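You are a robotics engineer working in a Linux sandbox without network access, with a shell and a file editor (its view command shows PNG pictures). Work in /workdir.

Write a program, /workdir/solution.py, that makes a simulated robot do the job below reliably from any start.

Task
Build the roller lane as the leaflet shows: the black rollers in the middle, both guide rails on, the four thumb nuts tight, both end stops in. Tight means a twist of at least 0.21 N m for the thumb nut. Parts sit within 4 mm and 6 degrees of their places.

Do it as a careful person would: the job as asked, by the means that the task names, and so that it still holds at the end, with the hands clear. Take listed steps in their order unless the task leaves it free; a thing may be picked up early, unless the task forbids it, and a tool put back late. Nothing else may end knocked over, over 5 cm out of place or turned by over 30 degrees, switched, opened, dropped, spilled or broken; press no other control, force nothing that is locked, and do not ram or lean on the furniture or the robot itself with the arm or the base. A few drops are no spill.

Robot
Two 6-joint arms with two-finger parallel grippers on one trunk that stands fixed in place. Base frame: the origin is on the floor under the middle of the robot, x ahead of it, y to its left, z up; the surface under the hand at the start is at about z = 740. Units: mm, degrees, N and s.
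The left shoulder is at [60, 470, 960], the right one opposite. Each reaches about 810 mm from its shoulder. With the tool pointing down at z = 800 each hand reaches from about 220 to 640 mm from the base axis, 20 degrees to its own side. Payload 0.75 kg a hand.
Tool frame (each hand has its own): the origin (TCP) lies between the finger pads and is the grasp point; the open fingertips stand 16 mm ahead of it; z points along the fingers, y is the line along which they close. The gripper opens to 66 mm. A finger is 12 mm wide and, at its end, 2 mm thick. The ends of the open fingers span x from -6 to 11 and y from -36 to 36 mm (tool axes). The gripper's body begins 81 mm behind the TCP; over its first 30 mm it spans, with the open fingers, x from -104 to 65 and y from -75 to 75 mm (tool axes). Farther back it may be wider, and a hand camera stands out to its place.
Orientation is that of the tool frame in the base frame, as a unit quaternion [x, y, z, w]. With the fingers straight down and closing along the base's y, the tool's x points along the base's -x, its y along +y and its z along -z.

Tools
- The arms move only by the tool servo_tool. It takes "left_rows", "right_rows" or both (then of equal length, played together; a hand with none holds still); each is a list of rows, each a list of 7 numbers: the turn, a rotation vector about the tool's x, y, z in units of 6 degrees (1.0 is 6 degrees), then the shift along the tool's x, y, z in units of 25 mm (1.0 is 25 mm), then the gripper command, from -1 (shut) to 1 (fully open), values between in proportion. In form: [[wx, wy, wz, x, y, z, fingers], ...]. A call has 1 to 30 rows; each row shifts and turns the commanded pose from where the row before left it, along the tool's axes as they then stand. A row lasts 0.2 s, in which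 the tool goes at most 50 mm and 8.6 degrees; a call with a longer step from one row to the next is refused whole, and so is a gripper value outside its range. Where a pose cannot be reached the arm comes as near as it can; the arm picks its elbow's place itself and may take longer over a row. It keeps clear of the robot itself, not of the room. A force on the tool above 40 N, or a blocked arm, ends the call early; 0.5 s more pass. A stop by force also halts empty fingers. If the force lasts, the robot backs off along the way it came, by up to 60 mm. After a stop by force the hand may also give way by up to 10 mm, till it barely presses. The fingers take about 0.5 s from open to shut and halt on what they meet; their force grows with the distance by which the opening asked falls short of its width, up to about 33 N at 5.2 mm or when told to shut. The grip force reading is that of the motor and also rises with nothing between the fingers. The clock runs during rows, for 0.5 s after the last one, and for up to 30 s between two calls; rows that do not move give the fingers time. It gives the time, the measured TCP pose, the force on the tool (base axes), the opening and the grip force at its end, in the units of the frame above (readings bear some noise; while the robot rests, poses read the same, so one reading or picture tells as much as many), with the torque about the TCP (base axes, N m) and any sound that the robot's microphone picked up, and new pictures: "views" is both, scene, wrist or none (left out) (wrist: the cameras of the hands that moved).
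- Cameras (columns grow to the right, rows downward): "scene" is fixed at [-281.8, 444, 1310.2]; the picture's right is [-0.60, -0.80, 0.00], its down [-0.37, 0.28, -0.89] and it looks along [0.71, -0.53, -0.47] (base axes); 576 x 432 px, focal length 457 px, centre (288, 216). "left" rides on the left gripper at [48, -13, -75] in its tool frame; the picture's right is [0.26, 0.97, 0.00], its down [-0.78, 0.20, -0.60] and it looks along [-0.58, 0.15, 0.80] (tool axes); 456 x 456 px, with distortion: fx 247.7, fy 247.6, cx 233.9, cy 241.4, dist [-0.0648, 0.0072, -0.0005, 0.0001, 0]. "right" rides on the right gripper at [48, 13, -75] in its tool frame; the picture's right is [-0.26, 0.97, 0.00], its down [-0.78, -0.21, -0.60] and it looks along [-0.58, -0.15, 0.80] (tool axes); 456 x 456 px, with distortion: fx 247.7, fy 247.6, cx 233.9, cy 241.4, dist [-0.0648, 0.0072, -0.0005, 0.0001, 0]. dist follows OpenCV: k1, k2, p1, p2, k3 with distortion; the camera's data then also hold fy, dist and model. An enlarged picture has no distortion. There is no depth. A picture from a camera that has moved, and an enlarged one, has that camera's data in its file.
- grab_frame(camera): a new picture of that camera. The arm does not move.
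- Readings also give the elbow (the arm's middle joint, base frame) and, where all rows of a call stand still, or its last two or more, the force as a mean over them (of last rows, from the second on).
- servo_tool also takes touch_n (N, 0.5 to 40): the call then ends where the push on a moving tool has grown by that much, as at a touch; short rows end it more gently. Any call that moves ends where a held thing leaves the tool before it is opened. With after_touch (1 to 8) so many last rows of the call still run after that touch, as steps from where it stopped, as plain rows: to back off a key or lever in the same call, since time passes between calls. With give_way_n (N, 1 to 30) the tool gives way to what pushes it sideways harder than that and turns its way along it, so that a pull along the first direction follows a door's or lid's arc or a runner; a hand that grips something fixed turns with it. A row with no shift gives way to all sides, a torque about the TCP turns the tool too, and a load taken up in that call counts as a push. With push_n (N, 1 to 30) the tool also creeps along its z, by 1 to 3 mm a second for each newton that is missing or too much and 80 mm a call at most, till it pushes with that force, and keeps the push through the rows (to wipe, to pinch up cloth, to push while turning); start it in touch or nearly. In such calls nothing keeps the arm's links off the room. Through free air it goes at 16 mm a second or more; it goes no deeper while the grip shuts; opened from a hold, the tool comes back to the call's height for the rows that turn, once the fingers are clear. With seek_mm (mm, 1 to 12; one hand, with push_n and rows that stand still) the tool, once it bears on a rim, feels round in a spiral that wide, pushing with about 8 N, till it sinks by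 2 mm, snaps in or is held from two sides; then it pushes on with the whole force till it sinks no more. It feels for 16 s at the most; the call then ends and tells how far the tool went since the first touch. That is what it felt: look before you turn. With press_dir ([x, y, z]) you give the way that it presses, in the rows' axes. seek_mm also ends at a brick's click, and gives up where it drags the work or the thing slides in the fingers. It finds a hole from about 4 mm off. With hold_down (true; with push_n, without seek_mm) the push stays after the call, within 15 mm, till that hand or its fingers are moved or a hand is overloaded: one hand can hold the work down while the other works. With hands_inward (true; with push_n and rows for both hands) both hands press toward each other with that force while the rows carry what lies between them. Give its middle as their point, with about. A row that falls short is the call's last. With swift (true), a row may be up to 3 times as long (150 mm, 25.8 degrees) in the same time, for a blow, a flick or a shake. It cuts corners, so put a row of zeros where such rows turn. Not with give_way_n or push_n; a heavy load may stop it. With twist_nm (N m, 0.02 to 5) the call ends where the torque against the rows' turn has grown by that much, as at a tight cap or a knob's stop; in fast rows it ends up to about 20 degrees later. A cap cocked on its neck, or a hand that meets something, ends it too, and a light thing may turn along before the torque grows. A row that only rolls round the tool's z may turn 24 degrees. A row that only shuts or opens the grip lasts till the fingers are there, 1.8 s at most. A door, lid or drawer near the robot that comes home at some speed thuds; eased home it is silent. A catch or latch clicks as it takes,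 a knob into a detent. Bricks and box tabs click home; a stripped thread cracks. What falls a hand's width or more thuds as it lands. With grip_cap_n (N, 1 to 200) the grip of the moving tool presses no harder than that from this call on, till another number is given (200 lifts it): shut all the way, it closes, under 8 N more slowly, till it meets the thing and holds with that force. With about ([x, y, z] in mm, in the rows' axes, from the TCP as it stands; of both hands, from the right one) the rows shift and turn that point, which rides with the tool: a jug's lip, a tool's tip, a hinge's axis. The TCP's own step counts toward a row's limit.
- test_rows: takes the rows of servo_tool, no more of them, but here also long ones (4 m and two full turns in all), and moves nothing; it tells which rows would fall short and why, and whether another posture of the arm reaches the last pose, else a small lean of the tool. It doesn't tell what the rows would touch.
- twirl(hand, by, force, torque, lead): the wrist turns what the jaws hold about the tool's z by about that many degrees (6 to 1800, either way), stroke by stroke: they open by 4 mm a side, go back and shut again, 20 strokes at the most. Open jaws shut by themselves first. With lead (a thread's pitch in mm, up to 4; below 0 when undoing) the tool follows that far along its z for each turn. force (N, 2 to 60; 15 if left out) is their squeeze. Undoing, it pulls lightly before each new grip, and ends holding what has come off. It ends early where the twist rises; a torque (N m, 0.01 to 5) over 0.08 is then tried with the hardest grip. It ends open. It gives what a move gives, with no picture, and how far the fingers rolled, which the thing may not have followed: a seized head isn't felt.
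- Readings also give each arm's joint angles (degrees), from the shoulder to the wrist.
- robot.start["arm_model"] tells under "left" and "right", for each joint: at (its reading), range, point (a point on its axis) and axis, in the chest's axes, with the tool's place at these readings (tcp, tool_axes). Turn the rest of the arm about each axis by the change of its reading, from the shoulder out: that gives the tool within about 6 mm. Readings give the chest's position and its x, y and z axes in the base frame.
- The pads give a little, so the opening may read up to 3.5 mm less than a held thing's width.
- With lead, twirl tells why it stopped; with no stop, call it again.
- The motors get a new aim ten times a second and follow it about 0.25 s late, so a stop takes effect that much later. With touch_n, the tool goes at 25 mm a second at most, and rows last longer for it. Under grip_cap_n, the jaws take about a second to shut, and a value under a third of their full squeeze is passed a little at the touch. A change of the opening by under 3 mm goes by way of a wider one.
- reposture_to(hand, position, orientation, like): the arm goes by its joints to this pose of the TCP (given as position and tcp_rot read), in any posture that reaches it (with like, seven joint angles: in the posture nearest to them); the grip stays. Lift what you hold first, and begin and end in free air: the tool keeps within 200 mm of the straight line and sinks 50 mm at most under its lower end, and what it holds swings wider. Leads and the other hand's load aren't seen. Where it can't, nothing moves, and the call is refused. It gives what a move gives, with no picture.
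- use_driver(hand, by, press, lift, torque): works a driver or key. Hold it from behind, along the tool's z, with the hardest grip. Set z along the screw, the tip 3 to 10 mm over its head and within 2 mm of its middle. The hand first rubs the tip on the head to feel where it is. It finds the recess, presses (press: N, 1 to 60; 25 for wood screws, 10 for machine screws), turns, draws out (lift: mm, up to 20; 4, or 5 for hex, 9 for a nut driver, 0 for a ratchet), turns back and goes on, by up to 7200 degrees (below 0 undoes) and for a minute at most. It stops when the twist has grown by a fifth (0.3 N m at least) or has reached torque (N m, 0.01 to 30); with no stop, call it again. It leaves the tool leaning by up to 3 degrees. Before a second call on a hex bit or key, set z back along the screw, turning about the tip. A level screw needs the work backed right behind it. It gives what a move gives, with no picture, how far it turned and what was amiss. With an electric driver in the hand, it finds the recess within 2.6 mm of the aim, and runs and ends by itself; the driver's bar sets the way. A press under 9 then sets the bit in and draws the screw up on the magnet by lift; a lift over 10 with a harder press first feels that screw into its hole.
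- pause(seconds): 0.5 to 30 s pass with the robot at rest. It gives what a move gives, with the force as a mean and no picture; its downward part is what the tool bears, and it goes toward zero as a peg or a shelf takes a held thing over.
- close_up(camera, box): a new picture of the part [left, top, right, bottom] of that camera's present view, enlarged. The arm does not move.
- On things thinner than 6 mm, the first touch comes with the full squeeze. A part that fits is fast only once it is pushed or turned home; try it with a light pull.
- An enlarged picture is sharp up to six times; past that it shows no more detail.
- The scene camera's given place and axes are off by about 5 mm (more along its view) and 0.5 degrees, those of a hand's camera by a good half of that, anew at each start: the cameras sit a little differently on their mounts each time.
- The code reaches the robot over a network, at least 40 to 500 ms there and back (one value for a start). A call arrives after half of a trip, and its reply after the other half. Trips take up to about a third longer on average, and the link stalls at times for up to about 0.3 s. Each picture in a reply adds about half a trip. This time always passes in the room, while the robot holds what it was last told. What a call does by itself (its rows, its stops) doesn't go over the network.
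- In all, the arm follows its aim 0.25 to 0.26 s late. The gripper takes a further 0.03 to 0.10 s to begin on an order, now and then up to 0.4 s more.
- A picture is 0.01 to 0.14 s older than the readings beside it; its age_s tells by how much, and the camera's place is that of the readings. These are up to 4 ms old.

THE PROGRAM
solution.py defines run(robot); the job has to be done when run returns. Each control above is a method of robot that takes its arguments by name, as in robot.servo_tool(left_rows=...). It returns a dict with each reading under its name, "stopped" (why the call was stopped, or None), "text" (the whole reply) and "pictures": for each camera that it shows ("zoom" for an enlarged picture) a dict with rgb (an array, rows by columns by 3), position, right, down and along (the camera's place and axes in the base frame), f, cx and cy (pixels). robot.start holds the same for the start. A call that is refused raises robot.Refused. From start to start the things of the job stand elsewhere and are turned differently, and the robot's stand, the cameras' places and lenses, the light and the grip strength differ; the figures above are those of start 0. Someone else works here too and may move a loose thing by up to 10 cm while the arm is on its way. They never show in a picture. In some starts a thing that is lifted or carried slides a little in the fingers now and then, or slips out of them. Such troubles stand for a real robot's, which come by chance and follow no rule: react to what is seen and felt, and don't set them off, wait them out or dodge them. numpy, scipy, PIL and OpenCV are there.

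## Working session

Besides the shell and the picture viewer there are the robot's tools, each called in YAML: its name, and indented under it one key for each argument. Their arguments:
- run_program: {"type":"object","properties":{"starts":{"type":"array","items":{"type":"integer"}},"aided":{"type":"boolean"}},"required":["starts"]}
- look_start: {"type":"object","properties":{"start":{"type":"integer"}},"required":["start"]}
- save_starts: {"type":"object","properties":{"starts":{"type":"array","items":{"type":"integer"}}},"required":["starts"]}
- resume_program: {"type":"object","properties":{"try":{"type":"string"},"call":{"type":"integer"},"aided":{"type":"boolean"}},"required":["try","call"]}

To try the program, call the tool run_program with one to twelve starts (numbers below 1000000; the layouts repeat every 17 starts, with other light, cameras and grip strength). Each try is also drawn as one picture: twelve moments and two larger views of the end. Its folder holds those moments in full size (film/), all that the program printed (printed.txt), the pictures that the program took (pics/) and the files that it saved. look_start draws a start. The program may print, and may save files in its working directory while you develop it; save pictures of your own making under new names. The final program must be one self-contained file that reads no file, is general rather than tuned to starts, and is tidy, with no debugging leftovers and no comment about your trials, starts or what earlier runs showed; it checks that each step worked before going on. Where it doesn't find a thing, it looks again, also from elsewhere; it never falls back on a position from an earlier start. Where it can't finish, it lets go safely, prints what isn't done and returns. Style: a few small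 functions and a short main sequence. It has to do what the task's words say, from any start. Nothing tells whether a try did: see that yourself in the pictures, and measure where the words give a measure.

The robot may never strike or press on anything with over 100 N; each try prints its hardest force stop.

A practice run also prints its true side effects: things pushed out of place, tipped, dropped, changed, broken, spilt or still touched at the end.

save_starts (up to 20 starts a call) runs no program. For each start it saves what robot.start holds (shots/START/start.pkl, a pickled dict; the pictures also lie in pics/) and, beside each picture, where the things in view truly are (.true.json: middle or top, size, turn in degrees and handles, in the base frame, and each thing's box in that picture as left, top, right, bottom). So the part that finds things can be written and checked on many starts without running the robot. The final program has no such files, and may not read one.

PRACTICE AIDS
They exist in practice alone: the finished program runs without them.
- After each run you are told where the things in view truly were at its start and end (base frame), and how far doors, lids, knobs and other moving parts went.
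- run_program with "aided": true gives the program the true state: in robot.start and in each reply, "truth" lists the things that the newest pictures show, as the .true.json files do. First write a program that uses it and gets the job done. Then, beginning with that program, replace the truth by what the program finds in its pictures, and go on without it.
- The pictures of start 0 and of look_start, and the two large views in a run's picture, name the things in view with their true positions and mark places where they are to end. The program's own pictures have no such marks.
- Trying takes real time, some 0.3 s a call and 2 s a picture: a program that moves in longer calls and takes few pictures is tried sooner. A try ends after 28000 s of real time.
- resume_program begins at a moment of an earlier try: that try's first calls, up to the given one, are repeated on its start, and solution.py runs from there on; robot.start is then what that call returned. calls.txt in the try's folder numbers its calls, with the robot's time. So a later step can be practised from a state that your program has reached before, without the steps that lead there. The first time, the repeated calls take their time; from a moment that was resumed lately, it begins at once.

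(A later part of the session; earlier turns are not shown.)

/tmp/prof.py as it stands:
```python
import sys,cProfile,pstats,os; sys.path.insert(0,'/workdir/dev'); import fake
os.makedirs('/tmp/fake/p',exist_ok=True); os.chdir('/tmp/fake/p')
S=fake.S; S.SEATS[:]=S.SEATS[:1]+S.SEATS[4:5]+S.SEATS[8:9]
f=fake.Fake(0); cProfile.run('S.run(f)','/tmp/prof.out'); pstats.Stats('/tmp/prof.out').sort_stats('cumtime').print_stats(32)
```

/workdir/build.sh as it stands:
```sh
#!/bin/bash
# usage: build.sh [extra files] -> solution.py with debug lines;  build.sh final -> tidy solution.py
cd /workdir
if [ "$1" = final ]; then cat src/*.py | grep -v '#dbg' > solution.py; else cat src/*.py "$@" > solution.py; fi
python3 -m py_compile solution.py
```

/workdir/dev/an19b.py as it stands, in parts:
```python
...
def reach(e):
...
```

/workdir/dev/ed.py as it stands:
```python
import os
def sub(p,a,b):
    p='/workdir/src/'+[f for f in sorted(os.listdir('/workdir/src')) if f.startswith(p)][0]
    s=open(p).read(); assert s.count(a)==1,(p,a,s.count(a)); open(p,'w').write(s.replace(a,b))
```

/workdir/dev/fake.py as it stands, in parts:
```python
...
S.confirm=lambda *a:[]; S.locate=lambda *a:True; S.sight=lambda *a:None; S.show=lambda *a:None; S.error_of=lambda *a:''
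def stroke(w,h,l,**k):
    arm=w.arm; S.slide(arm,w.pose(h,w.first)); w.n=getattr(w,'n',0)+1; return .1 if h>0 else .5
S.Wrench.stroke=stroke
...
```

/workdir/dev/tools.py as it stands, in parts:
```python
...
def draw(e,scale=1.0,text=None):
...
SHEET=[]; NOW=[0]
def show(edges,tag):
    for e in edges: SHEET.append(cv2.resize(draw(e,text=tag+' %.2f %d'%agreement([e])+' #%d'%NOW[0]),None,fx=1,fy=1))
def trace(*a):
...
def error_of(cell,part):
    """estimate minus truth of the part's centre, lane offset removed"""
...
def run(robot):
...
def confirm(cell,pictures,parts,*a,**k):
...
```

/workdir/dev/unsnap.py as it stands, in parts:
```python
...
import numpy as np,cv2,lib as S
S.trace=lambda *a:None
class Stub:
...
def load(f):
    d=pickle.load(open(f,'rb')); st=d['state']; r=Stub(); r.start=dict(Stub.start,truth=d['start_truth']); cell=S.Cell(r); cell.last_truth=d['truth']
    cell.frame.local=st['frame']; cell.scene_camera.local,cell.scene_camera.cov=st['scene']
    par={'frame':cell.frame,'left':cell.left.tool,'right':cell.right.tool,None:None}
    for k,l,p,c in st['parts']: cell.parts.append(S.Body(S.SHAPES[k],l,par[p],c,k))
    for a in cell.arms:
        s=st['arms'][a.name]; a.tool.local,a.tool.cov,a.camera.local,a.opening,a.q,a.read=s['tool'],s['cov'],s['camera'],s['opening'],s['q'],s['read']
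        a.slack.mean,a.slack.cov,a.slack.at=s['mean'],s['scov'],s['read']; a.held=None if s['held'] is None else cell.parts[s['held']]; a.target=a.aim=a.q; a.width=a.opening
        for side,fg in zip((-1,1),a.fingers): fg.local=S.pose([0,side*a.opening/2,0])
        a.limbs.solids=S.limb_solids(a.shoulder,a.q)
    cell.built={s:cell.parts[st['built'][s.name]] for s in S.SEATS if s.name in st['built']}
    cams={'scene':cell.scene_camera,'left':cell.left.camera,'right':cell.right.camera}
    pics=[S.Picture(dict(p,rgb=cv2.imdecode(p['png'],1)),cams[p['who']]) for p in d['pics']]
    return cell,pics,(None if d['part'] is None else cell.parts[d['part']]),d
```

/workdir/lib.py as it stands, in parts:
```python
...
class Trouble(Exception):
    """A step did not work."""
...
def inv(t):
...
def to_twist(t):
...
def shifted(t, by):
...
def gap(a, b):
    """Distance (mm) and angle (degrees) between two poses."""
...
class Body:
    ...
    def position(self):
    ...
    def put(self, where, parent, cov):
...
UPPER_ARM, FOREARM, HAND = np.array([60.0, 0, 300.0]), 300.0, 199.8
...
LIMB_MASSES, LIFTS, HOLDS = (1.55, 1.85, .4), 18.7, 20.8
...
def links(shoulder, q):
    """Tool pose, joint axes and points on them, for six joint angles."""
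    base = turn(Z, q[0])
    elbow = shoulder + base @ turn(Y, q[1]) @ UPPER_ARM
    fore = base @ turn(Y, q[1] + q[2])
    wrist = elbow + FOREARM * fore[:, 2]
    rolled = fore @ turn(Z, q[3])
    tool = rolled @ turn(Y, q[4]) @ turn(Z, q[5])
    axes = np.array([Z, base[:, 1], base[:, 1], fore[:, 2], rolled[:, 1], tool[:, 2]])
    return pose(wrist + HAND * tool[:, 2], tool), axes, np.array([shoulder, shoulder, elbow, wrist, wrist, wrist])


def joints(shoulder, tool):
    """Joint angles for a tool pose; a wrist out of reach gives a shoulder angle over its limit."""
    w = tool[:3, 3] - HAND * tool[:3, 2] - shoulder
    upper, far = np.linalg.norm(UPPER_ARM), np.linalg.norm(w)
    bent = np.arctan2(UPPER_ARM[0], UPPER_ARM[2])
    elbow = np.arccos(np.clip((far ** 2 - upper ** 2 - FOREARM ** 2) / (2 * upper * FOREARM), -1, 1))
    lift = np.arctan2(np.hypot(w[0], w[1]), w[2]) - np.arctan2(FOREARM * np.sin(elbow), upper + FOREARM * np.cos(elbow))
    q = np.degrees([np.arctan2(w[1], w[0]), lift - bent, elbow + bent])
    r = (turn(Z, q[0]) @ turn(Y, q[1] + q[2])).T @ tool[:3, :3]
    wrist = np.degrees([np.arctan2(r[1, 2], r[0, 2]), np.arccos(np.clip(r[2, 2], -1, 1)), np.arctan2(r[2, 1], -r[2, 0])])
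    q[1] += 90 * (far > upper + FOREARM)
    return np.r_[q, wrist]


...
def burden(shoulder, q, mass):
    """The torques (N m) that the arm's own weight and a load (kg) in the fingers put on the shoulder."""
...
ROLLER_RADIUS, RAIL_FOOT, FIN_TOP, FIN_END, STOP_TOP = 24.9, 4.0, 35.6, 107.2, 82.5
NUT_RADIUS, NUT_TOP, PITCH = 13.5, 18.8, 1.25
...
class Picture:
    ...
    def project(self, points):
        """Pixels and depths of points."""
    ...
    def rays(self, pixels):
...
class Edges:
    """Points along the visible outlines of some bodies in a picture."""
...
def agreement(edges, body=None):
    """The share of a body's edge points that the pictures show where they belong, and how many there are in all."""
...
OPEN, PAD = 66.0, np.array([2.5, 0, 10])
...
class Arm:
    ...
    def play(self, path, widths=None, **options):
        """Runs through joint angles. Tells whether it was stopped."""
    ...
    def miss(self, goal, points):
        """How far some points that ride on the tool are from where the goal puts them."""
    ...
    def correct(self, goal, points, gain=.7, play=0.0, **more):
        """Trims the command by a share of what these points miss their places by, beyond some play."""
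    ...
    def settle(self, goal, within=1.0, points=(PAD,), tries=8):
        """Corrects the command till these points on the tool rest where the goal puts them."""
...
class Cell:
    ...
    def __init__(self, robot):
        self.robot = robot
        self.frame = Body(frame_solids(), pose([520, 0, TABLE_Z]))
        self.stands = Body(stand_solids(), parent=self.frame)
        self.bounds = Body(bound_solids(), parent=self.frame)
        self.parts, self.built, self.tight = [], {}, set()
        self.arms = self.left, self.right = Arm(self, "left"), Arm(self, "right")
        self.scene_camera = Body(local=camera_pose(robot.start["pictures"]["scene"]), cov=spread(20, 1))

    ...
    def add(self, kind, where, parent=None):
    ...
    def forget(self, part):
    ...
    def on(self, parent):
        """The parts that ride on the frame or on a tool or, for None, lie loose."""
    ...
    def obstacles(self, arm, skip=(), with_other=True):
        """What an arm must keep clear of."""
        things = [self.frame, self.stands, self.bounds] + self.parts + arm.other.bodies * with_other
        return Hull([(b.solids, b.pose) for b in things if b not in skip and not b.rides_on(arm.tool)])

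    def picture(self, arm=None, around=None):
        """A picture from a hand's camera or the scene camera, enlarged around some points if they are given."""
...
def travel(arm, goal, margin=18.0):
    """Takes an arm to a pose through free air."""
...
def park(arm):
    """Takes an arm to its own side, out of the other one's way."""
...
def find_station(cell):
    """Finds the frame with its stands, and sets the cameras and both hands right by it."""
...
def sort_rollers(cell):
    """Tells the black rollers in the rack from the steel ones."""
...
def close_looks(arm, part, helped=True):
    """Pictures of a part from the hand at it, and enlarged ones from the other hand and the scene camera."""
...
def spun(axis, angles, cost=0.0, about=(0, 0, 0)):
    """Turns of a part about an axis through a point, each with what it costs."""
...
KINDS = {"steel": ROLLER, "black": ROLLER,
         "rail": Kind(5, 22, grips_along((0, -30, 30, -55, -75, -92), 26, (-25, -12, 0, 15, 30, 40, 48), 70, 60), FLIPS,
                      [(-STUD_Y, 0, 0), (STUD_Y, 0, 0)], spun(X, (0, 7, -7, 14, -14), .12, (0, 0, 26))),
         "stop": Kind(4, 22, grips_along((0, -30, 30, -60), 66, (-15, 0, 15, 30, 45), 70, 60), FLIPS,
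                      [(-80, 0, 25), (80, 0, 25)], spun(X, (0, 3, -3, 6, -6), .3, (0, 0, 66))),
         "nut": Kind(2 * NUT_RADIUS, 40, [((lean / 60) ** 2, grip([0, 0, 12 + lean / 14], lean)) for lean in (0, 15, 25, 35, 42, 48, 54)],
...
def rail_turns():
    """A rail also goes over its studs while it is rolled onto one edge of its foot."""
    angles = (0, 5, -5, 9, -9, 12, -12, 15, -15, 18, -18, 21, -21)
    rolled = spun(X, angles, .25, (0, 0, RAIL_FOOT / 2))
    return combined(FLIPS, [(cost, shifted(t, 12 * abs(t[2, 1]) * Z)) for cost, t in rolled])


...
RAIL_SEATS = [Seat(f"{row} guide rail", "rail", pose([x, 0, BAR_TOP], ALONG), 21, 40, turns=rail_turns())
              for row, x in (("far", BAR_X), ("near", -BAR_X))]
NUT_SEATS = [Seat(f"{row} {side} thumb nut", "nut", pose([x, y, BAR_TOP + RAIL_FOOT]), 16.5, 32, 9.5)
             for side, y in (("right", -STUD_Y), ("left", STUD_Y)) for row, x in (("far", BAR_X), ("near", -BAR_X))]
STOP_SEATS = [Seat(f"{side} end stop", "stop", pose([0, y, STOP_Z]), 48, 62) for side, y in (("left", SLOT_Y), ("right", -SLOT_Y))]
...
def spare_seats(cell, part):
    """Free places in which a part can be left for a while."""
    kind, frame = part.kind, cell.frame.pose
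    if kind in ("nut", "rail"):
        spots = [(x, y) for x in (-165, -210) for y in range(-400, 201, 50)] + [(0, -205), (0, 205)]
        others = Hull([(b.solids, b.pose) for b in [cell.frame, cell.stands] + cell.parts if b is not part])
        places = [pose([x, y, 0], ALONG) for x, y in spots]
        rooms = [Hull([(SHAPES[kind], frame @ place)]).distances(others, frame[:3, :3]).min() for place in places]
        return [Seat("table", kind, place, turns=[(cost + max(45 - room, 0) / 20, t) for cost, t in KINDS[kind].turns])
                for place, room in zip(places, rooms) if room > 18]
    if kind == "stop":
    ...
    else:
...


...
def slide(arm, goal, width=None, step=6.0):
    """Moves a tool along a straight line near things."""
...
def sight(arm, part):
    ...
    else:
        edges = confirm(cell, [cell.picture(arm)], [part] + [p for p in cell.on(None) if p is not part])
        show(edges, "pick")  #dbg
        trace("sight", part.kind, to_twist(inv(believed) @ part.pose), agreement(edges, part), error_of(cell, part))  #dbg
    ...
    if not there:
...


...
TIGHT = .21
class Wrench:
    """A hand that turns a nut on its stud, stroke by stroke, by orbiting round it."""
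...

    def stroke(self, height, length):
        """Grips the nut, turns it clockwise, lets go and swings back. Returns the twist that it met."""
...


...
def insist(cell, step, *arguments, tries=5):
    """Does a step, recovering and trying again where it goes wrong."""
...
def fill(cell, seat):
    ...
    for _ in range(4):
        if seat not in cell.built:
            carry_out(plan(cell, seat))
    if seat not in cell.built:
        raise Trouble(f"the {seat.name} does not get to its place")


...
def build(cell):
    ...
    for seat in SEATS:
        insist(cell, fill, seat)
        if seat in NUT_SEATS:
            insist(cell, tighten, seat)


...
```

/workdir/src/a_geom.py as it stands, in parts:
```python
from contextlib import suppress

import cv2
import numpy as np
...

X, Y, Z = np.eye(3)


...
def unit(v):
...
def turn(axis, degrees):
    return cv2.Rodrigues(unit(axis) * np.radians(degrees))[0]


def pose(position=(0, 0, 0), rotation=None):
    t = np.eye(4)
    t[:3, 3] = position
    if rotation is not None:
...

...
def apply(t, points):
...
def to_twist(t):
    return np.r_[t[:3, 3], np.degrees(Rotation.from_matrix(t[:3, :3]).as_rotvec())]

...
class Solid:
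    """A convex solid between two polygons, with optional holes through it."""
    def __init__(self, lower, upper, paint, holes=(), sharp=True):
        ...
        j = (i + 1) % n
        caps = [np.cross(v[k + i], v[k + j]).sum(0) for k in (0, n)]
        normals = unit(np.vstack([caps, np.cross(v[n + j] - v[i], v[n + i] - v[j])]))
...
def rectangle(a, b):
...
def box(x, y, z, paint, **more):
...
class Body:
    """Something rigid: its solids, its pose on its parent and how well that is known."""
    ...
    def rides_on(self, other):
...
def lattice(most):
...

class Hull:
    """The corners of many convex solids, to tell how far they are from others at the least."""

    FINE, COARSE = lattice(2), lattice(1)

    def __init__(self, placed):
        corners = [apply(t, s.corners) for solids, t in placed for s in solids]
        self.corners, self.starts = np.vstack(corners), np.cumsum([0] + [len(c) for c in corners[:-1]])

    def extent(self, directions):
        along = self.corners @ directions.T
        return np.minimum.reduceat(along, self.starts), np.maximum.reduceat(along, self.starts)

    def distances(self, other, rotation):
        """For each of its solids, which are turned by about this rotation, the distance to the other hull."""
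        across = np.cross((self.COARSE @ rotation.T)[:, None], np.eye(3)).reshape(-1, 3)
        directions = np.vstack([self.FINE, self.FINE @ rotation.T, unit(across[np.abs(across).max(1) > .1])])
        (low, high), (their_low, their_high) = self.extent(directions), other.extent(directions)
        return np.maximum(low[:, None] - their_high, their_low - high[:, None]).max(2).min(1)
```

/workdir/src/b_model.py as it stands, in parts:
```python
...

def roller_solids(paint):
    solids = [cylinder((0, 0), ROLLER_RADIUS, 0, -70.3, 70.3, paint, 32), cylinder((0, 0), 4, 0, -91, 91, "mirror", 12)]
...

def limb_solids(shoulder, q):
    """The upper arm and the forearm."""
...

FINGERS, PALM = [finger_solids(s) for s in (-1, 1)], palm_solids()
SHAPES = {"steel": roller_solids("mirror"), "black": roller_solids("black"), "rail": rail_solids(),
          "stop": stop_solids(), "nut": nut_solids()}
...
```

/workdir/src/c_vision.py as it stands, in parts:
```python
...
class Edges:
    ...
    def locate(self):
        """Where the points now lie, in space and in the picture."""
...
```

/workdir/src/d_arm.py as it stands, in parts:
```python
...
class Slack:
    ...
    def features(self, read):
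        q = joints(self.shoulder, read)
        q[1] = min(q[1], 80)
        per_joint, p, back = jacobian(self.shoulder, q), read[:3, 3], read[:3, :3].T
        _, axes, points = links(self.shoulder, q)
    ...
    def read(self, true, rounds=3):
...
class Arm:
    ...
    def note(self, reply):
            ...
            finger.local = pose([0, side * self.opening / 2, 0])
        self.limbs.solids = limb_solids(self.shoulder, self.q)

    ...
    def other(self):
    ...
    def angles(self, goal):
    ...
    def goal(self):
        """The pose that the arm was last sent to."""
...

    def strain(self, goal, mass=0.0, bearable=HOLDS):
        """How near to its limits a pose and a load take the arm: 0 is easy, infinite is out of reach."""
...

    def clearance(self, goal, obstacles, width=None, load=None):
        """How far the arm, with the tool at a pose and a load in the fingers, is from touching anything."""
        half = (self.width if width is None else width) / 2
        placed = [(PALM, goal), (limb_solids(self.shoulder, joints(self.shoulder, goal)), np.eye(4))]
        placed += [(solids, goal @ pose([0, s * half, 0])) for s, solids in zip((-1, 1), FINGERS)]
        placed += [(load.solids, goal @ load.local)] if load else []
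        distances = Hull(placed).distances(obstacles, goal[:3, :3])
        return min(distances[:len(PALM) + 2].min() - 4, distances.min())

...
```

```bash
cd /workdir/dev; grep -n "turn(" ../src/*.py | grep -v "turn([XYZ]" | cut -c1-150; cat > /tmp/e.py <<'E'
import sys; sys.path.insert(0,'/workdir/dev')
from ed import sub
sub('a_','''    return cv2.Rodrigues(unit(axis) * np.radians(degrees))[0]''','''    return cv2.Rodrigues(axis * (degrees * np.pi / 180))[0]''')
sub('a_','''def pose(position=(0, 0, 0), rotation=None):
    t = np.eye(4)
''','''def cross(a, b):
    return a[..., [1, 2, 0]] * b[..., [2, 0, 1]] - a[..., [2, 0, 1]] * b[..., [1, 2, 0]]


def pose(position=(0, 0, 0), rotation=None):
    t = SAME.copy()
''')
sub('a_','''X, Y, Z = np.eye(3)
''','''(X, Y, Z), SAME = np.eye(3), np.eye(4)
''')
sub('a_','''    return np.r_[t[:3, 3], np.degrees(Rotation.from_matrix(t[:3, :3]).as_rotvec())]''','''    return np.concatenate([t[:3, 3], np.degrees(cv2.Rodrigues(t[:3, :3].copy())[0][:, 0])])''')
s=open('/workdir/src/a_geom.py').read()
a=s.index('class Hull:')
s=s[:a]+'''class Hull:
    """Many convex solids, each given by its corners, to tell how far they are from others at the least."""

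    FINE, COARSE = lattice(2), lattice(1)

    def __init__(self, corners):
        self.corners = corners
        self.low, self.high = self.extent(self.FINE, range(len(corners)))

    def extent(self, directions, chosen):
        corners = [self.corners[k] for k in chosen]
        along, starts = directions @ np.vstack(corners).T, np.cumsum([0] + [len(c) for c in corners[:-1]])
        return np.minimum.reduceat(along, starts, 1), np.maximum.reduceat(along, starts, 1)

    def distances(self, other, rotation, enough=40.0):
        """For each of its solids, which are turned by about this rotation, the distance to the other hull."""
        apart = lambda low, high, their_low, their_high: np.maximum(
            low[..., None] - their_high[:, None], their_low[:, None] - high[..., None]).max(0)
        distances = apart(self.low, self.high, other.low, other.high)
        mine, theirs = (np.flatnonzero(distances.min(k) < enough) for k in (1, 0))
        if len(mine):
            across = cross((self.COARSE @ rotation.T)[:, None], np.eye(3)).reshape(-1, 3)
            directions = np.vstack([self.FINE @ rotation.T, unit(across[np.abs(across).max(1) > .1])])
            near = np.ix_(mine, theirs)
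            distances[near] = np.maximum(distances[near], apart(*self.extent(directions, mine), *other.extent(directions, theirs)))
        return distances.min(1)


def corners_of(*placed):
    """The corners of solids that are given as (solids, pose)."""
    return [apply(t, s.corners) for solids, t in placed for s in solids]
'''
open('/workdir/src/a_geom.py','w').write(s)
import re,glob
for f in glob.glob('/workdir/src/*.py'):
    s=open(f).read(); s2=s.replace('np.cross(','cross(')
    if s2!=s: open(f,'w').write(s2)
s=open('/workdir/src/b_model.py').read()
a=s.index('def limb_solids'); b=s.index('FINGERS, PALM =')
s=s[:a]+'''def limb_ends(shoulder, q):
    """The cross sections at both ends of the upper arm and of the forearm."""
    _, axes, points = links(shoulder, q)
    ends = np.array([points[1:3], points[2:4]])
    across = unit(cross(ends[:, 1] - ends[:, 0], axes[1]))
    return [e[:, None] + np.array(rectangle((-28, 28), (-33, 33))) @ [a, axes[1]] for e, a in zip(ends, across)]


'''+s[b:]
open('/workdir/src/b_model.py','w').write(s)
sub('b_model','''def roller_solids(paint):''','''def trunk_solids():
    """The beam of the robot's stand, from the middle of its chest."""
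    return [box((-200, 183), (-700, 700), (-400, -102), "hand")]


def roller_solids(paint):''')
sub('d_','''        self.limbs.solids = limb_solids(self.shoulder, self.q)''','''        self.limbs.solids = [Solid(*ends, "hand", sharp=False) for ends in limb_ends(self.shoulder, self.q)]''')
sub('d_','''        placed = [(PALM, goal), (limb_solids(self.shoulder, joints(self.shoulder, goal)), np.eye(4))]
        placed += [(solids, goal @ pose([0, s * half, 0])) for s, solids in zip((-1, 1), FINGERS)]
        placed += [(load.solids, goal @ load.local)] if load else []
        distances = Hull(placed).distances(obstacles, goal[:3, :3])
''','''        corners = [ends.reshape(-1, 3) for ends in limb_ends(self.shoulder, joints(self.shoulder, goal))]
        corners += corners_of((PALM, goal), *((solids, goal @ pose([0, s * half, 0])) for s, solids in zip((-1, 1), FINGERS)))
        corners += corners_of((load.solids, goal @ load.local)) if load else []
        distances = Hull(corners).distances(obstacles, goal[:3, :3])
''')
sub('e_','''        things = [self.frame, self.stands, self.bounds] + self.parts + arm.other.bodies * with_other
        return Hull([(b.solids, b.pose) for b in things if b not in skip and not b.rides_on(arm.tool)])''','''        things = [self.frame, self.stands, self.bounds, self.trunk] + self.parts + arm.other.bodies * with_other
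        return Hull(corners_of(*((b.solids, b.pose) for b in things if b not in skip and not b.rides_on(arm.tool))))''')
sub('e_','''        self.parts, self.built''','''        self.trunk = Body(trunk_solids(), pose(robot.start["chest position"]))
        self.parts, self.built''')
sub('h_','''        others = Hull([(b.solids, b.pose) for b in [cell.frame, cell.stands] + cell.parts if b is not part])''','''        others = Hull(corners_of(*((b.solids, b.pose) for b in [cell.frame, cell.stands] + cell.parts if b is not part)))''')
sub('h_','''Hull([(SHAPES[kind], frame @ place)])''','''Hull(corners_of((SHAPES[kind], frame @ place)))''')
s=open('/workdir/src/d_arm.py').read()
a=s.index('    def strain('); b=s.index('    def clearance(')
s=s[:a]+'''    def room(self, read, mass, bearable):
        """How far a pose and a load leave the arm from each of its limits; from 1 on it is at ease."""
        q, far = joints(self.shoulder, read), np.linalg.norm(read[:3, 3] - HAND * read[:3, 2] - self.shoulder)
        return np.array([(602 - far) / 25, (far - 200) / 60, (69.6 - q[1]) / 5, (110 - abs(q[3])) / 60, (q[4] - 12) / 20,
                         (121 - q[4]) / 15, (168 - abs(q[5])) / 30, (125 - abs(q[0])) / 20,
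                         (bearable - sum(burden(self.shoulder, q, mass))) / 2.2])

    def strain(self, goal, mass=0.0, bearable=HOLDS):
        """How near to its limits a pose and a load take the arm: 0 is easy, infinite is out of reach."""
        if np.linalg.norm(goal[:3, 3] - HAND * goal[:3, 2] - self.shoulder) > 620:
            return np.inf
        room = self.room(goal, mass, bearable)
        if -.3 < room.min() < .6:
            room = self.room(self.slack.read(goal, 1), mass, bearable)
        return np.inf if room.min() < 0 else ((1 - room).clip(0) ** 2).sum()

'''+s[b:]
open('/workdir/src/d_arm.py','w').write(s)
sub('b_kin','''    _, axes''' if False else '''    w = tool[:3, 3] - HAND * tool[:3, 2] - shoulder
    upper, far = np.linalg.norm(UPPER_ARM), np.linalg.norm(w)
    bent = np.arctan2(UPPER_ARM[0], UPPER_ARM[2])
    elbow = np.arccos(np.clip((far ** 2 - upper ** 2 - FOREARM ** 2) / (2 * upper * FOREARM), -1, 1))
    lift = np.arctan2(np.hypot(w[0], w[1]), w[2]) - np.arctan2(FOREARM * np.sin(elbow), upper + FOREARM * np.cos(elbow))
    q = np.degrees([np.arctan2(w[1], w[0]), lift - bent, elbow + bent])
    r = (turn(Z, q[0]) @ turn(Y, q[1] + q[2])).T @ tool[:3, :3]
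    wrist = np.degrees([np.arctan2(r[1, 2], r[0, 2]), np.arccos(np.clip(r[2, 2], -1, 1)), np.arctan2(r[2, 1], -r[2, 0])])
    q[1] += 90 * (far > upper + FOREARM)
    return np.r_[q, wrist]
''','''    x, y, z = tool[:3, 3] - HAND * tool[:3, 2] - shoulder
    upper, bent, far = hypot(*UPPER_ARM), atan2(UPPER_ARM[0], UPPER_ARM[2]), hypot(x, y, z)
    elbow = acos(max(-1, min((far ** 2 - upper ** 2 - FOREARM ** 2) / (2 * upper * FOREARM), 1)))
    lift = atan2(hypot(x, y), z) - atan2(FOREARM * sin(elbow), upper + FOREARM * cos(elbow))
    q = np.degrees([atan2(y, x), lift - bent, elbow + bent])
    r = (turn(Z, q[0]) @ turn(Y, q[1] + q[2])).T @ tool[:3, :3]
    wrist = np.degrees([atan2(r[1, 2], r[0, 2]), atan2(hypot(r[0, 2], r[1, 2]), r[2, 2]), atan2(r[2, 1], -r[2, 0])])
    return np.concatenate([q, wrist])
''')
sub('b_kin','''for six joint angles."""
    base''','''for six joint angles."""
    base''')
sub('b_kin','''"""Joint angles for a tool pose; a wrist out of reach gives a shoulder angle over its limit."""''','''"""Joint angles for a tool pose; the arm is stretched toward a pose that is out of reach."""''')
sub('d_','''        q[1] = min(q[1], 80)
''','')
sub('a_','''from contextlib import suppress
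''','''from contextlib import suppress
from math import acos, atan2, cos, hypot, sin
''')
s=open('/workdir/dev/unsnap.py').read().replace("a.limbs.solids=S.limb_solids(a.shoulder,a.q)","a.limbs.solids=[S.Solid(*e,'hand',sharp=False) for e in S.limb_ends(a.shoulder,a.q)]"); open('/workdir/dev/unsnap.py','w').write(s)
s=open('/workdir/dev/tools.py').read()
s=s.replace("""    for e in edges: SHEET.append(cv2.resize(draw(e,text=tag+' %.2f %d'%agreement([e])+' #%d'%NOW[0]),None,fx=1,fy=1))""","""    for k,e in enumerate(edges): cv2.imwrite('ov_%04d_%d.jpg'%(NOW[0],k),draw(e,text=tag+' %.2f %d'%agreement([e])+' #%d'%NOW[0])[:,:,::-1],[cv2.IMWRITE_JPEG_QUALITY,88])""")
open('/workdir/dev/tools.py','w').write(s)
s=open('/workdir/dev/unsnap.py').read().replace("S.trace=lambda *a:None","S.trace=S.show=S.snap=lambda *a,**k:None"); open('/workdir/dev/unsnap.py','w').write(s)
E
python3 /tmp/e.py; cd ..; ./build.sh dev/tools.py; cp solution.py lib.py; python3 /tmp/prof.py | cut -c1-130 | tail -36
```

```text
../src/a_geom.py:21:def turn(axis, degrees):
../src/h_hand.py:7:    return [(cost * abs(a), pose(about) @ pose(rotation=turn(axis, a)) @ pose(np.negative(about))) for a in angles]

   ncalls  tottime  percall  cumtime  percall filename:lineno(function)
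        1    0.000    0.000   21.089   21.089 {built-in method builtins.exec}
        1    0.000    0.000   21.088   21.088 <string>:1(<module>)
        1    0.000    0.000   21.088   21.088 /workdir/solution.py:1863(run)
        1    0.000    0.000   21.068   21.068 /workdir/solution.py:1787(run)
        1    0.000    0.000   20.911   20.911 /workdir/solution.py:1776(build)
        7    0.001    0.000   20.422    2.917 /workdir/solution.py:1732(insist)
        3    0.000    0.000   18.008    6.003 /workdir/solution.py:1760(fill)
        5    0.004    0.001   11.661    2.332 /workdir/solution.py:1444(plan)
      154    0.026    0.000   11.535    0.075 /workdir/solution.py:1417(choose)
     1520    0.349    0.000   10.624    0.007 /workdir/solution.py:1401(easiest)
       18    0.013    0.001    8.910    0.495 /workdir/solution.py:1435(cheapest)
    23027    0.360    0.000    7.511    0.000 /workdir/solution.py:885(strain)
        5    0.000    0.000    6.347    1.269 /workdir/solution.py:1608(carry_out)
     2562    0.108    0.000    5.800    0.002 /workdir/solution.py:894(clearance)
       30    0.029    0.001    5.055    0.169 /workdir/solution.py:1046(travel)
    27522    1.414    0.000    4.622    0.000 /workdir/solution.py:214(links)
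     4769    0.486    0.000    4.400    0.001 /workdir/solution.py:738(features)
        5    0.007    0.001    4.307    0.861 /workdir/solution.py:1574(place)
    11491    0.281    0.000    4.017    0.000 /workdir/solution.py:878(room)
   210724    0.899    0.000    3.605    0.000 /workdir/solution.py:22(turn)
27371/24739    0.034    0.000    3.291    0.000 {built-in method builtins.min}
     2646    0.214    0.000    3.290    0.001 /workdir/solution.py:186(distances)
     1974    0.022    0.000    3.252    0.002 /workdir/solution.py:1411(<genexpr>)
     2761    0.061    0.000    3.066    0.001 /workdir/solution.py:761(read)
   223935    2.952    0.000    2.952    0.000 {Rodrigues}
    20658    1.285    0.000    2.340    0.000 /workdir/solution.py:226(joints)
      149    0.008    0.000    2.317    0.016 /workdir/solution.py:852(play)
    11491    0.313    0.000    2.237    0.000 /workdir/solution.py:245(burden)
     6849    0.407    0.000    2.111    0.000 /workdir/solution.py:181(extent)
     1018    0.009    0.000    2.072    0.002 /workdir/solution.py:1049(<lambda>)
        1    0.001    0.001    2.043    2.043 /workdir/solution.py:1685(tighten)
        5    0.001    0.000    2.034    0.407 /workdir/solution.py:1497(take)
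```

```bash
cd /workdir/dev; ls ../runs/021_start12/snap* | xargs -n1 basename | sed 's/snap_//; s/.pkl//' | tr '\n' ' '; cat > /tmp/prof2.py <<'E'
import sys,cProfile,pstats; sys.path.insert(0,'/workdir/dev')
from unsnap import *
import glob
F=sorted(glob.glob('/workdir/runs/021_start12/snap*'))[::3]
D=[load(f) for f in F]
def go():
    for cell,pics,part,d in D:
        S.locate(cell,pics,part,d['doubt']) if 'doubt' in d else S.confirm(cell,pics,[cell.parts[k] for k in d['parts']])
cProfile.run('go()','/tmp/prof.out'); print(len(D)); pstats.Stats('/tmp/prof.out').sort_stats('cumtime').print_stats(26)
E
python3 /tmp/prof2.py | cut -c1-120 | tail -34
```

```text
0028_confirm 0033_confirm 0038_confirm 0055_locate 0067_locate 0074_confirm 0078_confirm 0089_locate 0109_locate 0116_confirm 0120_confirm 0134_locate 0151_locate 0158_confirm 0162_confirm 0174_locate 0190_locate 0196_confirm 0200_confirm 0212_locate 0228_locate 0234_confirm 0238_confirm 0249_locate 0255_locate 0261_locate 0275_locate 0298_locate 0305_confirm 0309_confirm 0327_locate 0351_locate 0356_confirm 0360_confirm 0373_locate 0388_locate 0396_locate 0407_locate 0417_locate 0428_locate 0471_locate 0478_confirm 0482_confirm 0495_locate 0509_locate 0516_locate 0528_locate 0538_locate 0548_locate 0554_locate 0598_locate 0603_confirm 0607_confirm 0619_locate 0630_locate 0636_confirm 0641_confirm 0646_confirm 0651_confirm 0656_confirm          2324761 function calls (2206270 primitive calls) in 50.221 seconds

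   Ordered by: cumulative time
   List reduced from 267 to 26 due to restriction <26>

   ncalls  tottime  percall  cumtime  percall filename:lineno(function)
        1    0.000    0.000   50.221   50.221 {built-in method builtins.exec}
        1    0.000    0.000   50.221   50.221 <string>:1(<module>)
        1    0.000    0.000   50.221   50.221 /tmp/prof2.py:6(go)
       28    0.002    0.000   47.802    1.707 /workdir/lib.py:995(measure)
       28    0.405    0.014   47.710    1.704 /workdir/lib.py:629(fit)
       11    0.000    0.000   45.044    4.095 /workdir/lib.py:1881(locate)
       11    0.001    0.000   45.044    4.095 /workdir/lib.py:1274(locate)
      354    4.464    0.013   39.148    0.111 /workdir/lib.py:515(__init__)
      398    5.189    0.013   26.820    0.067 /workdir/lib.py:481(cast)
    25063    0.771    0.000   20.089    0.001 /workdir/lib.py:100(hit)
    26487    9.989    0.000   19.311    0.001 /workdir/lib.py:95(span)
    78196   12.476    0.000   12.476    0.000 {method 'reduce' of 'numpy.ufunc' objects}
    27266    0.060    0.000    5.304    0.000 {method 'max' of 'numpy.ndarray' objects}
        9    0.000    0.000    5.176    0.575 /workdir/lib.py:1884(confirm)
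        9    0.000    0.000    5.176    0.575 /workdir/lib.py:1202(confirm)
     5784    2.825    0.000    4.775    0.001 /workdir/lib.py:428(project)
    26487    0.047    0.000    4.538    0.000 {method 'min' of 'numpy.ndarray' objects}
      354    0.145    0.000    3.538    0.010 /workdir/lib.py:587(match)
      348    0.525    0.002    3.276    0.009 /workdir/lib.py:573(strength)
     1770    0.732    0.000    2.456    0.001 /workdir/lib.py:557(locate)
      749    0.061    0.000    2.061    0.003 {built-in method builtins.sum}
    60854    1.673    0.000    1.718    0.000 /workdir/lib.py:42(apply)
     9636    1.629    0.000    1.629    0.000 /workdir/lib.py:26(cross)
     4994    0.469    0.000    1.564    0.000 /workdir/lib.py:17(unit)
```

```bash
cd /workdir/dev; cat > /tmp/e.py <<'E'
import sys; sys.path.insert(0,'/workdir/dev')
from ed import sub
sub('a_','''        rate = rays @ self.normals.T
        t = (self.offsets - self.normals @ eye) / np.where(rate == 0, 1e-12, rate)
        return np.where(rate < 0, t, -np.inf).max(1), np.where(rate >= 0, t, np.inf).min(1)
''','''        """Where each ray enters and leaves the solid."""
        room = self.offsets - self.normals @ eye + 1e-9
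        rates = self.normals / room[:, None]
        enter = (rates[room < 0] @ rays.T).min(0, initial=np.inf)
        leave = (rates[room > 0] @ rays.T).max(0, initial=1e-12)
        return 1 / enter.clip(1e-12), 1 / leave
''')
sub('c_','''    for k in range(rounds):
        limit = widest * (2.5 / widest) ** (k / max(rounds - 2, 1))
        edges = [Edges(p, sight, wanted) for p, sight in zip(pictures, sights)]
''','''    edges = [None] * len(pictures)
    for k in range(rounds):
        limit = widest * (2.5 / widest) ** (k / max(rounds - 2, 1))
        edges = [e if e and e.fresh() else Edges(p, sight, wanted) for e, p, sight in zip(edges, pictures, sights)]
''')
sub('c_','''        self.locate()

    def locate(self):''','''        self.locate()
        self.first = self.pixels

    def fresh(self):
        """Whether the points have moved so little that they still lie on the visible outlines."""
        return np.abs(self.pixels - self.first).max(initial=0) < 2

    def locate(self):''')
sub('c_','''        counts = np.ceil(np.linalg.norm(along, axis=1) * picture.f / 250 / .8 + 1e-6).astype(int).clip(1, 600)
''','''        pixels, depth = picture.project(ends)
        aside = ((pixels < 0).all(1) | (pixels > picture.size).all(1)).any(1) & (depth > 15).all(1)
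        counts = np.ceil(np.linalg.norm(along, axis=1) * picture.f / 200 + 1e-6).astype(int).clip(1, 600) * ~aside
''')
E
python3 /tmp/e.py; cd ..; ./build.sh dev/tools.py; cp solution.py lib.py; cd dev;  python3 /tmp/prof2.py | cut -c1-120 | tail -30 | head -18; python3 t_all.py nut,rail '021_start12/snap*locate*'
```

```text
   ncalls  tottime  percall  cumtime  percall filename:lineno(function)
        1    0.000    0.000   13.732   13.732 {built-in method builtins.exec}
        1    0.000    0.000   13.732   13.732 <string>:1(<module>)
        1    0.000    0.000   13.732   13.732 /tmp/prof2.py:6(go)
       28    0.001    0.000   11.958    0.427 /workdir/lib.py:1006(measure)
       28    0.245    0.009   11.883    0.424 /workdir/lib.py:639(fit)
       11    0.000    0.000   11.715    1.065 /workdir/lib.py:1892(locate)
       11    0.001    0.000   11.715    1.065 /workdir/lib.py:1285(locate)
      113    0.703    0.006    5.029    0.045 /workdir/lib.py:518(__init__)
      157    1.430    0.009    3.251    0.021 /workdir/lib.py:484(cast)
      354    0.118    0.000    2.938    0.008 /workdir/lib.py:597(match)
      348    0.441    0.001    2.725    0.008 /workdir/lib.py:583(strength)
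        9    0.000    0.000    2.016    0.224 /workdir/lib.py:1895(confirm)
        9    0.000    0.000    2.016    0.224 /workdir/lib.py:1213(confirm)
    40653    1.932    0.000    1.932    0.000 {method 'reduce' of 'numpy.ufunc' objects}
     4933    0.998    0.000    1.725    0.000 /workdir/lib.py:431(project)
     1529    0.514    0.000    1.717    0.001 /workdir/lib.py:567(locate)
021s12_0055_lo nut held 1 [-3.3  1.2  1.6  0.3  0.3 -0.1] 0.74/234 [ 0.36  0.33 -0.06] 1s
021s12_0067_lo nut      1 [ 0.3 -0.1  0.  -0.   1.1 -0.1] 0.70/298 [0.04 0.5  0.43] 0s
021s12_0249_lo rail held 1 [-30.   -1.8   0.8  -3.6  -0.6  -0.2] 0.62/298 [0.33 0.58 0.23] 4s
021s12_0255_lo rail held 1 [-6.3 -0.6  0.1  0.8  0.8 -1. ] 0.79/312 [-1.18  3.65  1.03] 1s
021s12_0261_lo rail held 1 [-2.6 -0.  -0.3  0.2  0.6 -0.3] 0.85/301 [-0.86  1.37  1.78] 1s
021s12_0275_lo rail held 1 [ 1.   0.5 -1.6 -0.9  0.4 -0. ] 0.82/353 [ 0.03 -0.67  0.55] 1s
021s12_0298_lo rail      1 [-0.6  0.3 -0.4 -0.1  0.1  0.3] 0.87/302 [ 0.29 -0.43 -0.4 ] 1s
021s12_0327_lo rail held 1 [-0.6 -0.1  0.8 -0.6 -0.2 -0. ] 0.85/370 [-0.42  0.24  0.62] 1s
021s12_0351_lo rail      1 [ 0.7  0.8  0.1 -0.1 -0.1  0.1] 0.85/422 [-0.2   0.36  0.14] 1s
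021s12_0373_lo nut held 1 [-0.7 -0.1  1.1  0.5 -1.4 -0.3] 0.85/97 [-0.29 -0.5  -0.62] 1s
021s12_0388_lo nut      1 [-0.1  0.3 -1.1  0.2 -0.4 -0.1] 0.64/221 [ 0.08 -0.3  -0.23] 3s
021s12_0396_lo nut      1 [-0.1 -0.   0.1 -0.  -0.  -0. ] 0.76/176 [ 0.16 -0.24 -0.16] 0s
021s12_0407_lo nut      1 [-0.1 -0.1 -1.1  0.  -0.  -0. ] 0.71/144 [-0.15 -0.09 -1.07] 0s
021s12_0417_lo nut      1 [-0.2 -0.1 -0.2 -0.  -0.1 -0. ] 0.71/143 [-0.25 -0.06 -1.06] 2s
021s12_0428_lo nut      1 [-0.  -0.1  0.4  0.1 -0.2  0. ] 0.63/144 [-0.05 -0.14 -1.57] 2s
021s12_0471_lo nut      1 [-0.2 -0.2 -0.9 -0.2  0.9 -0.3] 0.69/197 [-0.05 -0.19 -0.5 ] 2s
021s12_0495_lo nut held 1 [ 0.7  0.1 -0.3  0.3 -0.1  0.1] 0.84/122 [-0.31  0.   -0.8 ] 1s
021s12_0509_lo nut      1 [-0.2  0.1 -0.9  0.5 -0.   0. ] 0.78/181 [-0.25  0.02  0.01] 1s
021s12_0516_lo nut      1 [ 0.2 -0.2  0.1  0.   0.1  0. ] 0.77/188 [-0.08 -0.21  0.04] 0s
021s12_0528_lo nut      1 [ 0.1 -0.1 -0.8  0.   0.1  0. ] 0.80/151 [ 0.15 -0.11 -0.61] 0s
021s12_0538_lo nut      1 [ 0.1 -0.1  0.1 -0.   0.1 -0. ] 0.74/148 [ 0.11 -0.13 -0.27] 0s
021s12_0548_lo nut      1 [ 0.2 -0.1 -0.2 -0.   0.1  0. ] 0.80/150 [ 0.24 -0.07 -1.26] 0s
021s12_0554_lo nut      1 [ 0.  -0.1  0.4 -0.3 -0.3 -0.1] 0.69/147 [-0.   -0.08 -0.67] 2s
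021s12_0598_lo nut      1 [ 0.1 -0.2 -1.4  0.1  0.1  0. ] 0.67/145 [ 0.14 -0.21 -0.06] 2s
021s12_0619_lo nut held 1 [-0.9 -0.4  2.3  0.2  0.1 -0.1] 0.84/128 [ 0.37 -0.54  0.55] 0s
021s12_0630_lo nut      1 [ 0.6  0.5  0.4 -0.2 -0.8  0. ] 0.81/223 [ 0.47 -0.53  0.84] 0s
```

```bash
cd /workdir/dev; cat > /tmp/e.py <<'E'
import sys; sys.path.insert(0,'/workdir/dev')
from ed import sub
sub('i_','''        edges = confirm(cell, [cell.picture(arm)], [part] + [p for p in cell.on(None) if p is not part])
''','''        near = [p for p in cell.on(None) if p is not part
                and np.linalg.norm(np.vstack(corners_of((p.solids, p.pose))) - part.position, axis=1).min() < 130]
        edges = confirm(cell, [cell.picture(arm)], [part] + near)
        if part.kind == "rail" and part in cell.parts and gap(believed, part.pose)[0] > 3:
            cell.forget(part)
''')
sub('h_','''(0, -30, 30, -55, -75, -92), 26, (-25, -12, 0, 15, 30, 40, 48), 70, 60)''','''(0, -30, 30, -55, -75, -90, -99), 26, (-25, -12, 0, 15, 30, 40, 48), 60, 60)''')
sub('h_','''    angles = (0, 5, -5, 9, -9, 12, -12, 15, -15, 18, -18, 21, -21)
    rolled = spun(X, angles, .25, (0, 0, RAIL_FOOT / 2))''','''    rolled = spun(X, [0] + [s * a for a in (5, 9, 12, 14, 16, 17, 18, 19, 20, 22) for s in (1, -1)], .3, (0, 0, RAIL_FOOT / 2))''')
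s=open('/workdir/src/j_nut.py').read()
a=s.index('    def stroke(')
s=s[:a]+'''    def stroke(self, height, length, width=0.0):
        """Grips the nut, turns it clockwise, lets go and swings back. Returns the twist that it met."""
        arm, first, wide = self.arm, self.first - (self.length - length) / 2, KINDS["nut"].opening
        angles = np.linspace(first, first - length, int(length / 7.5) + 2)
        path = [arm.angles(self.pose(max(height - PITCH * (first - a) / 360, 0), a)) for a in angles]
        start, again = self.pose(max(height, 0), first), self.pose(max(height - PITCH * length / 360, 0), first)
        if np.linalg.norm(arm.miss(start, [PAD])) > 2.2 or gap(arm.goal, start)[1] > 3:
            slide(arm, start, wide)
            arm.settle(start, 2.2, tries=4)
        stopped = arm.play(path[:1] * 3 + path[1:], width)
        gripped, twist = arm.opening, arm.torque[2]
        trace("   stroke h %.1f len %d op %.1f twist %.2f lag %.1f" % (height, length, gripped, twist, to_twist(self.pose(height, first - length) @ inv(arm.pose))[5]), arm.miss(self.pose(max(height, 0), first - length), [PAD])[0])  #dbg
        if stopped or abs(gripped - max(width, KINDS["nut"].thickness)) > 4.5:
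            raise Trouble("the fingers lost the nut")
        if arm.play(path[-1:] * 3 + path[-2:0:-1] + [arm.angles(again)], wide):
            raise Trouble("the fingers caught on the nut")
        arm.correct(again, [PAD], .5, shoulder_cost=2.5)
        return twist

    def run_down(self, height, short=45):
        """Turns the nut down from a height, at last in short strokes. Tells whether it then resists as a tight one does."""
        while height > .7:
            self.stroke(height, self.length)
            height -= PITCH * self.length / 360
        short, twists = min(short, self.length), []
        friction = np.mean([self.stroke(height, short, KINDS["nut"].opening) for _ in range(2)])
        while height > -1.5:
            twists.append(self.stroke(height, short) - friction)
            height -= PITCH * short / 360
            if len(twists) > 2 and min(twists[-3:]) > TIGHT:
                return True
        return False

    def inspect(self, nut):
        """Looks, from just above it, how high the nut is over its seat."""
        arm, above = self.arm, self.pose(nut.position[2] - self.home[2, 3] + 22, self.first - self.length / 2)
        if gap(arm.goal, above)[0] < 40:
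            slide(arm, shifted(arm.goal, (above[2, 3] - arm.goal[2, 3]) * Z))
        else:
            travel(arm, above)
        if not locate(arm.cell, close_looks(arm, nut, helped=False), nut, (.5, .5, 3, .5, .5, .1)):
            arm.cell.forget(nut)
            raise Trouble("the nut is not seen on its stud")
        height = nut.position[2] - self.home[2, 3]
        trace("HEIGHT", height, error_of(arm.cell, nut))  #dbg
        nut.put(shifted(self.home, max(height, 0) * Z), nut.parent, nut.cov)
        return height


def tighten(cell, seat):
    """Runs a nut down its stud till it sits on the rail and resists with the twist that is asked for."""
    nut, home = cell.built[seat], cell.frame.pose @ seat.local
    options = [(Wrench(arm, home, hold), cost) for arm in cell.arms for cost, hold in KINDS["nut"].grips]
    wrench = max(options, key=lambda o: o[0].length - 15 * o[1])[0]
    if not wrench.length:
        raise Trouble(f"no hand can turn the {seat.name}")
    trace("WRENCH", wrench.arm.name, wrench.first, wrench.length, np.degrees(np.arcsin(wrench.hold[0, 2])), "call", cell.n)  #dbg
    park(wrench.arm.other)
    wrench.arm.width = KINDS["nut"].opening
    height = wrench.inspect(nut)
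    slide(wrench.arm, wrench.pose(height + 22, wrench.first))
    resists = wrench.run_down(height)
    nut.put(home, nut.parent, nut.cov)
    if wrench.inspect(nut) > 1.3 or not resists:
        raise Trouble(f"the {seat.name} is not tight yet")
    cell.tight.add(seat)
'''
open('/workdir/src/j_nut.py','w').write(s)
sub('k_','''    if seat not in cell.built:
        raise Trouble(f"the {seat.name} does not get to its place")
''','''    if seat not in cell.built:
        raise Trouble(f"the {seat.name} does not get to its place")
    if seat in NUT_SEATS:
        tighten(cell, seat)
''')
sub('k_','''        insist(cell, fill, seat)
        if seat in NUT_SEATS:
            insist(cell, tighten, seat)
''','''        insist(cell, fill, seat)
''')
s=open('/workdir/dev/fake.py').read()
s=s.replace("def stroke(w,h,l,**k):","def stroke(w,h,l,width=0):").replace("S.slide(arm,w.pose(h,w.first))","S.slide(arm,w.pose(max(h,0),w.first))").replace("return .1 if h>0 else .5","return .1 if h>0 or width else .5")
open('/workdir/dev/fake.py','w').write(s)
E
python3 /tmp/e.py; cd ..; cat > dev/x_far.py <<'E'
def build(cell):
    find_station(cell)
    sort_rollers(cell)
    insist(cell, survey)
    for seat in RAIL_SEATS[:1]+[NUT_SEATS[0],NUT_SEATS[2]]+STOP_SEATS:
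        try: insist(cell, fill, seat, tries=3)
        except Trouble: pass
E
./build.sh dev/tools.py dev/x_far.py; cp solution.py lib.py; time python3 dev/fake.py 1 13 2 10; grep -hE "MOVE|TROUBLE|WRENCH|CRASH" /tmp/fake/{1,13,2,10}/trace.txt | cut -c1-150
```

```text
1 Not done: steel roller 1, black roller 2, black roller 3, steel roller 4, near guide rail, near right thumb nut, near left thumb nut
13 Not done: steel roller 1, black roller 2, black roller 3, steel roller 4, near guide rail, near right thumb nut, near left thumb nut
2 Not done: steel roller 1, black roller 2, black roller 3, steel roller 4, near guide rail, near right thumb nut, near left thumb nut
10 Not done: steel roller 1, black roller 2, black roller 3, steel roller 4, near guide rail, near right thumb nut, near left thumb nut
MOVE right rail [383. -40. 740.] -> far guide rail [90.  0. 60.] cost 9.83 grip -79.51 40.00 tilt 22.00 call 18
MOVE right nut [ 373. -269.  740.] -> far right thumb nut [  90. -150.   64.] cost 0.34 grip -3.69 35.00 tilt 0.00 call 55
WRENCH right 70 90 42.00 call 87
MOVE right nut [ 454. -281.  740.] -> table [-210.  200.    0.] cost 3.65 grip -3.69 35.00 tilt 0.00 call 131
MOVE left nut [385. 150. 740.] -> far left thumb nut [ 90. 150.  64.] cost 0.66 grip -5.76 48.00 tilt 0.00 call 161
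WRENCH left 355 50 48.00 call 194
MOVE right stop [ 602. -390.  745.] -> hand [-269.8   50.1   99. ] cost 2.24 grip -33.86 36.00 tilt 0.00 call 258
MOVE left stop [325.2   0.1 839. ] -> left end stop [  0.  190.   12.5] cost 0.28 grip 35.00 -15.00 tilt 0.00 call 270
MOVE right stop [ 658. -390.  745.] -> right end stop [   0.  -190.    12.5] cost 2.10 grip -0.17 15.00 tilt 0.00 call 320
MOVE left rail [380.  90. 740.] -> far guide rail [90.  0. 60.] cost 10.24 grip -92.83 30.00 tilt 22.00 call 18
MOVE right nut [ 448. -164.  740.] -> far right thumb nut [  90. -150.   64.] cost 0.67 grip -5.76 48.00 tilt 0.00 call 55
WRENCH right 55 50 48.00 call 87
MOVE left nut [594.  69. 740.] -> far left thumb nut [ 90. 150.  64.] cost 0.73 grip -3.69 35.00 tilt 0.00 call 151
WRENCH left 20 90 42.00 call 182
MOVE right stop [ 602. -290.  745.] -> hand [-270.  -50.   99.] cost 2.05 grip -33.86 36.00 tilt 0.00 call 227
MOVE left stop [325.  -0. 839.] -> left end stop [  0.  190.   12.5] cost 0.45 grip 35.00 -15.00 tilt 0.00 call 238
MOVE right stop [ 658. -290.  745.] -> right end stop [   0.  -190.    12.5] cost 2.63 grip -32.83 30.00 tilt 0.00 call 288
MOVE right rail [ 398. -148.  740.] -> far guide rail [90.  0. 60.] cost 3.53 grip -80.76 48.00 tilt 0.00 call 18
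MOVE right nut [ 318. -468.  740.] -> far right thumb nut [  90. -150.   64.] cost 0.06 grip -0.17 15.00 tilt 0.00 call 54
WRENCH right 85 130 15.00 call 88
MOVE right nut [ 404. -392.  746.] -> table [-165.  150.    0.] cost 3.28 grip -0.17 15.00 tilt 0.00 call 124
MOVE left nut [380.  50. 740.] -> far left thumb nut [ 90. 150.  64.] cost 0.49 grip -4.83 42.00 tilt 0.00 call 152
WRENCH left 0 70 48.00 call 186
MOVE right stop [ 552. -440.  745.] -> hand [-220.   100.2   99. ] cost 2.18 grip -33.86 36.00 tilt 0.00 call 237
MOVE left stop [325.    0.2 839. ] -> left end stop [  0.  190.   12.5] cost 0.27 grip 35.00 -15.00 tilt 0.00 call 248
MOVE right stop [ 608. -440.  745.] -> right end stop [   0.  -190.    12.5] cost 0.00 grip 2.50 0.00 tilt 0.00 call 298
MOVE left rail [394.  84. 740.] -> far guide rail [90.  0. 60.] cost 5.32 grip -80.76 48.00 tilt 5.00 call 18
MOVE right nut [ 360. -178.  740.] -> far right thumb nut [  90. -150.   64.] cost 0.34 grip -3.69 35.00 tilt 0.00 call 54
WRENCH right 75 85 42.00 call 86
MOVE left nut [572.  55. 740.] -> far left thumb nut [ 90. 150.  64.] cost 0.42 grip -3.69 35.00 tilt 0.00 call 132
WRENCH left 25 110 25.00 call 163
MOVE right stop [ 552. -290.  745.] -> hand [-219.9  -50.1   99. ] cost 1.99 grip -33.86 36.00 tilt 0.00 call 202
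MOVE left stop [325.1  -0.1 839. ] -> left end stop [  0.  190.   12.5] cost 0.33 grip 35.00 -15.00 tilt 0.00 call 213
MOVE right stop [ 608. -290.  745.] -> right end stop [   0.  -190.    12.5] cost 0.15 grip 5.00 -15.00 tilt 0.00 call 263
real	0m33.428s
user	0m33.195s
sys	0m0.320s
```

```bash
cd /workdir/dev; cat > /tmp/e.py <<'E'
import sys; sys.path.insert(0,'/workdir/dev')
from ed import sub
sub('h_','''for s in (1, -1)], .3, (0, 0, RAIL_FOOT / 2))''','''for s in (1, -1)], 1 / 7, (0, 0, RAIL_FOOT / 2))''')
sub('h_','''[(cost, shifted(t, 12 * abs(t[2, 1]) * Z)) for cost, t in rolled]''','''[(cost ** 2, shifted(t, 12 * abs(t[2, 1]) * Z)) for cost, t in rolled]''')
E
python3 /tmp/e.py; cd ..; ./build.sh dev/tools.py dev/x_far.py; cp solution.py lib.py; python3 dev/fake.py 1 13 2 10 >/dev/null; grep -hE "MOVE.*rail" /tmp/fake/{1,13,2,10}/trace.txt | cut -c1-150
```

```text
MOVE right rail [383. -40. 740.] -> far guide rail [90.  0. 60.] cost 11.64 grip -103.51 40.00 tilt 18.00 call 18
MOVE left rail [380.  90. 740.] -> far guide rail [90.  0. 60.] cost 12.07 grip -103.51 40.00 tilt 18.00 call 18
MOVE right rail [ 398. -148.  740.] -> far guide rail [90.  0. 60.] cost 2.55 grip -59.51 40.00 tilt 5.00 call 18
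MOVE left rail [394.  84. 740.] -> far guide rail [90.  0. 60.] cost 4.33 grip -80.76 48.00 tilt 5.00 call 18
```

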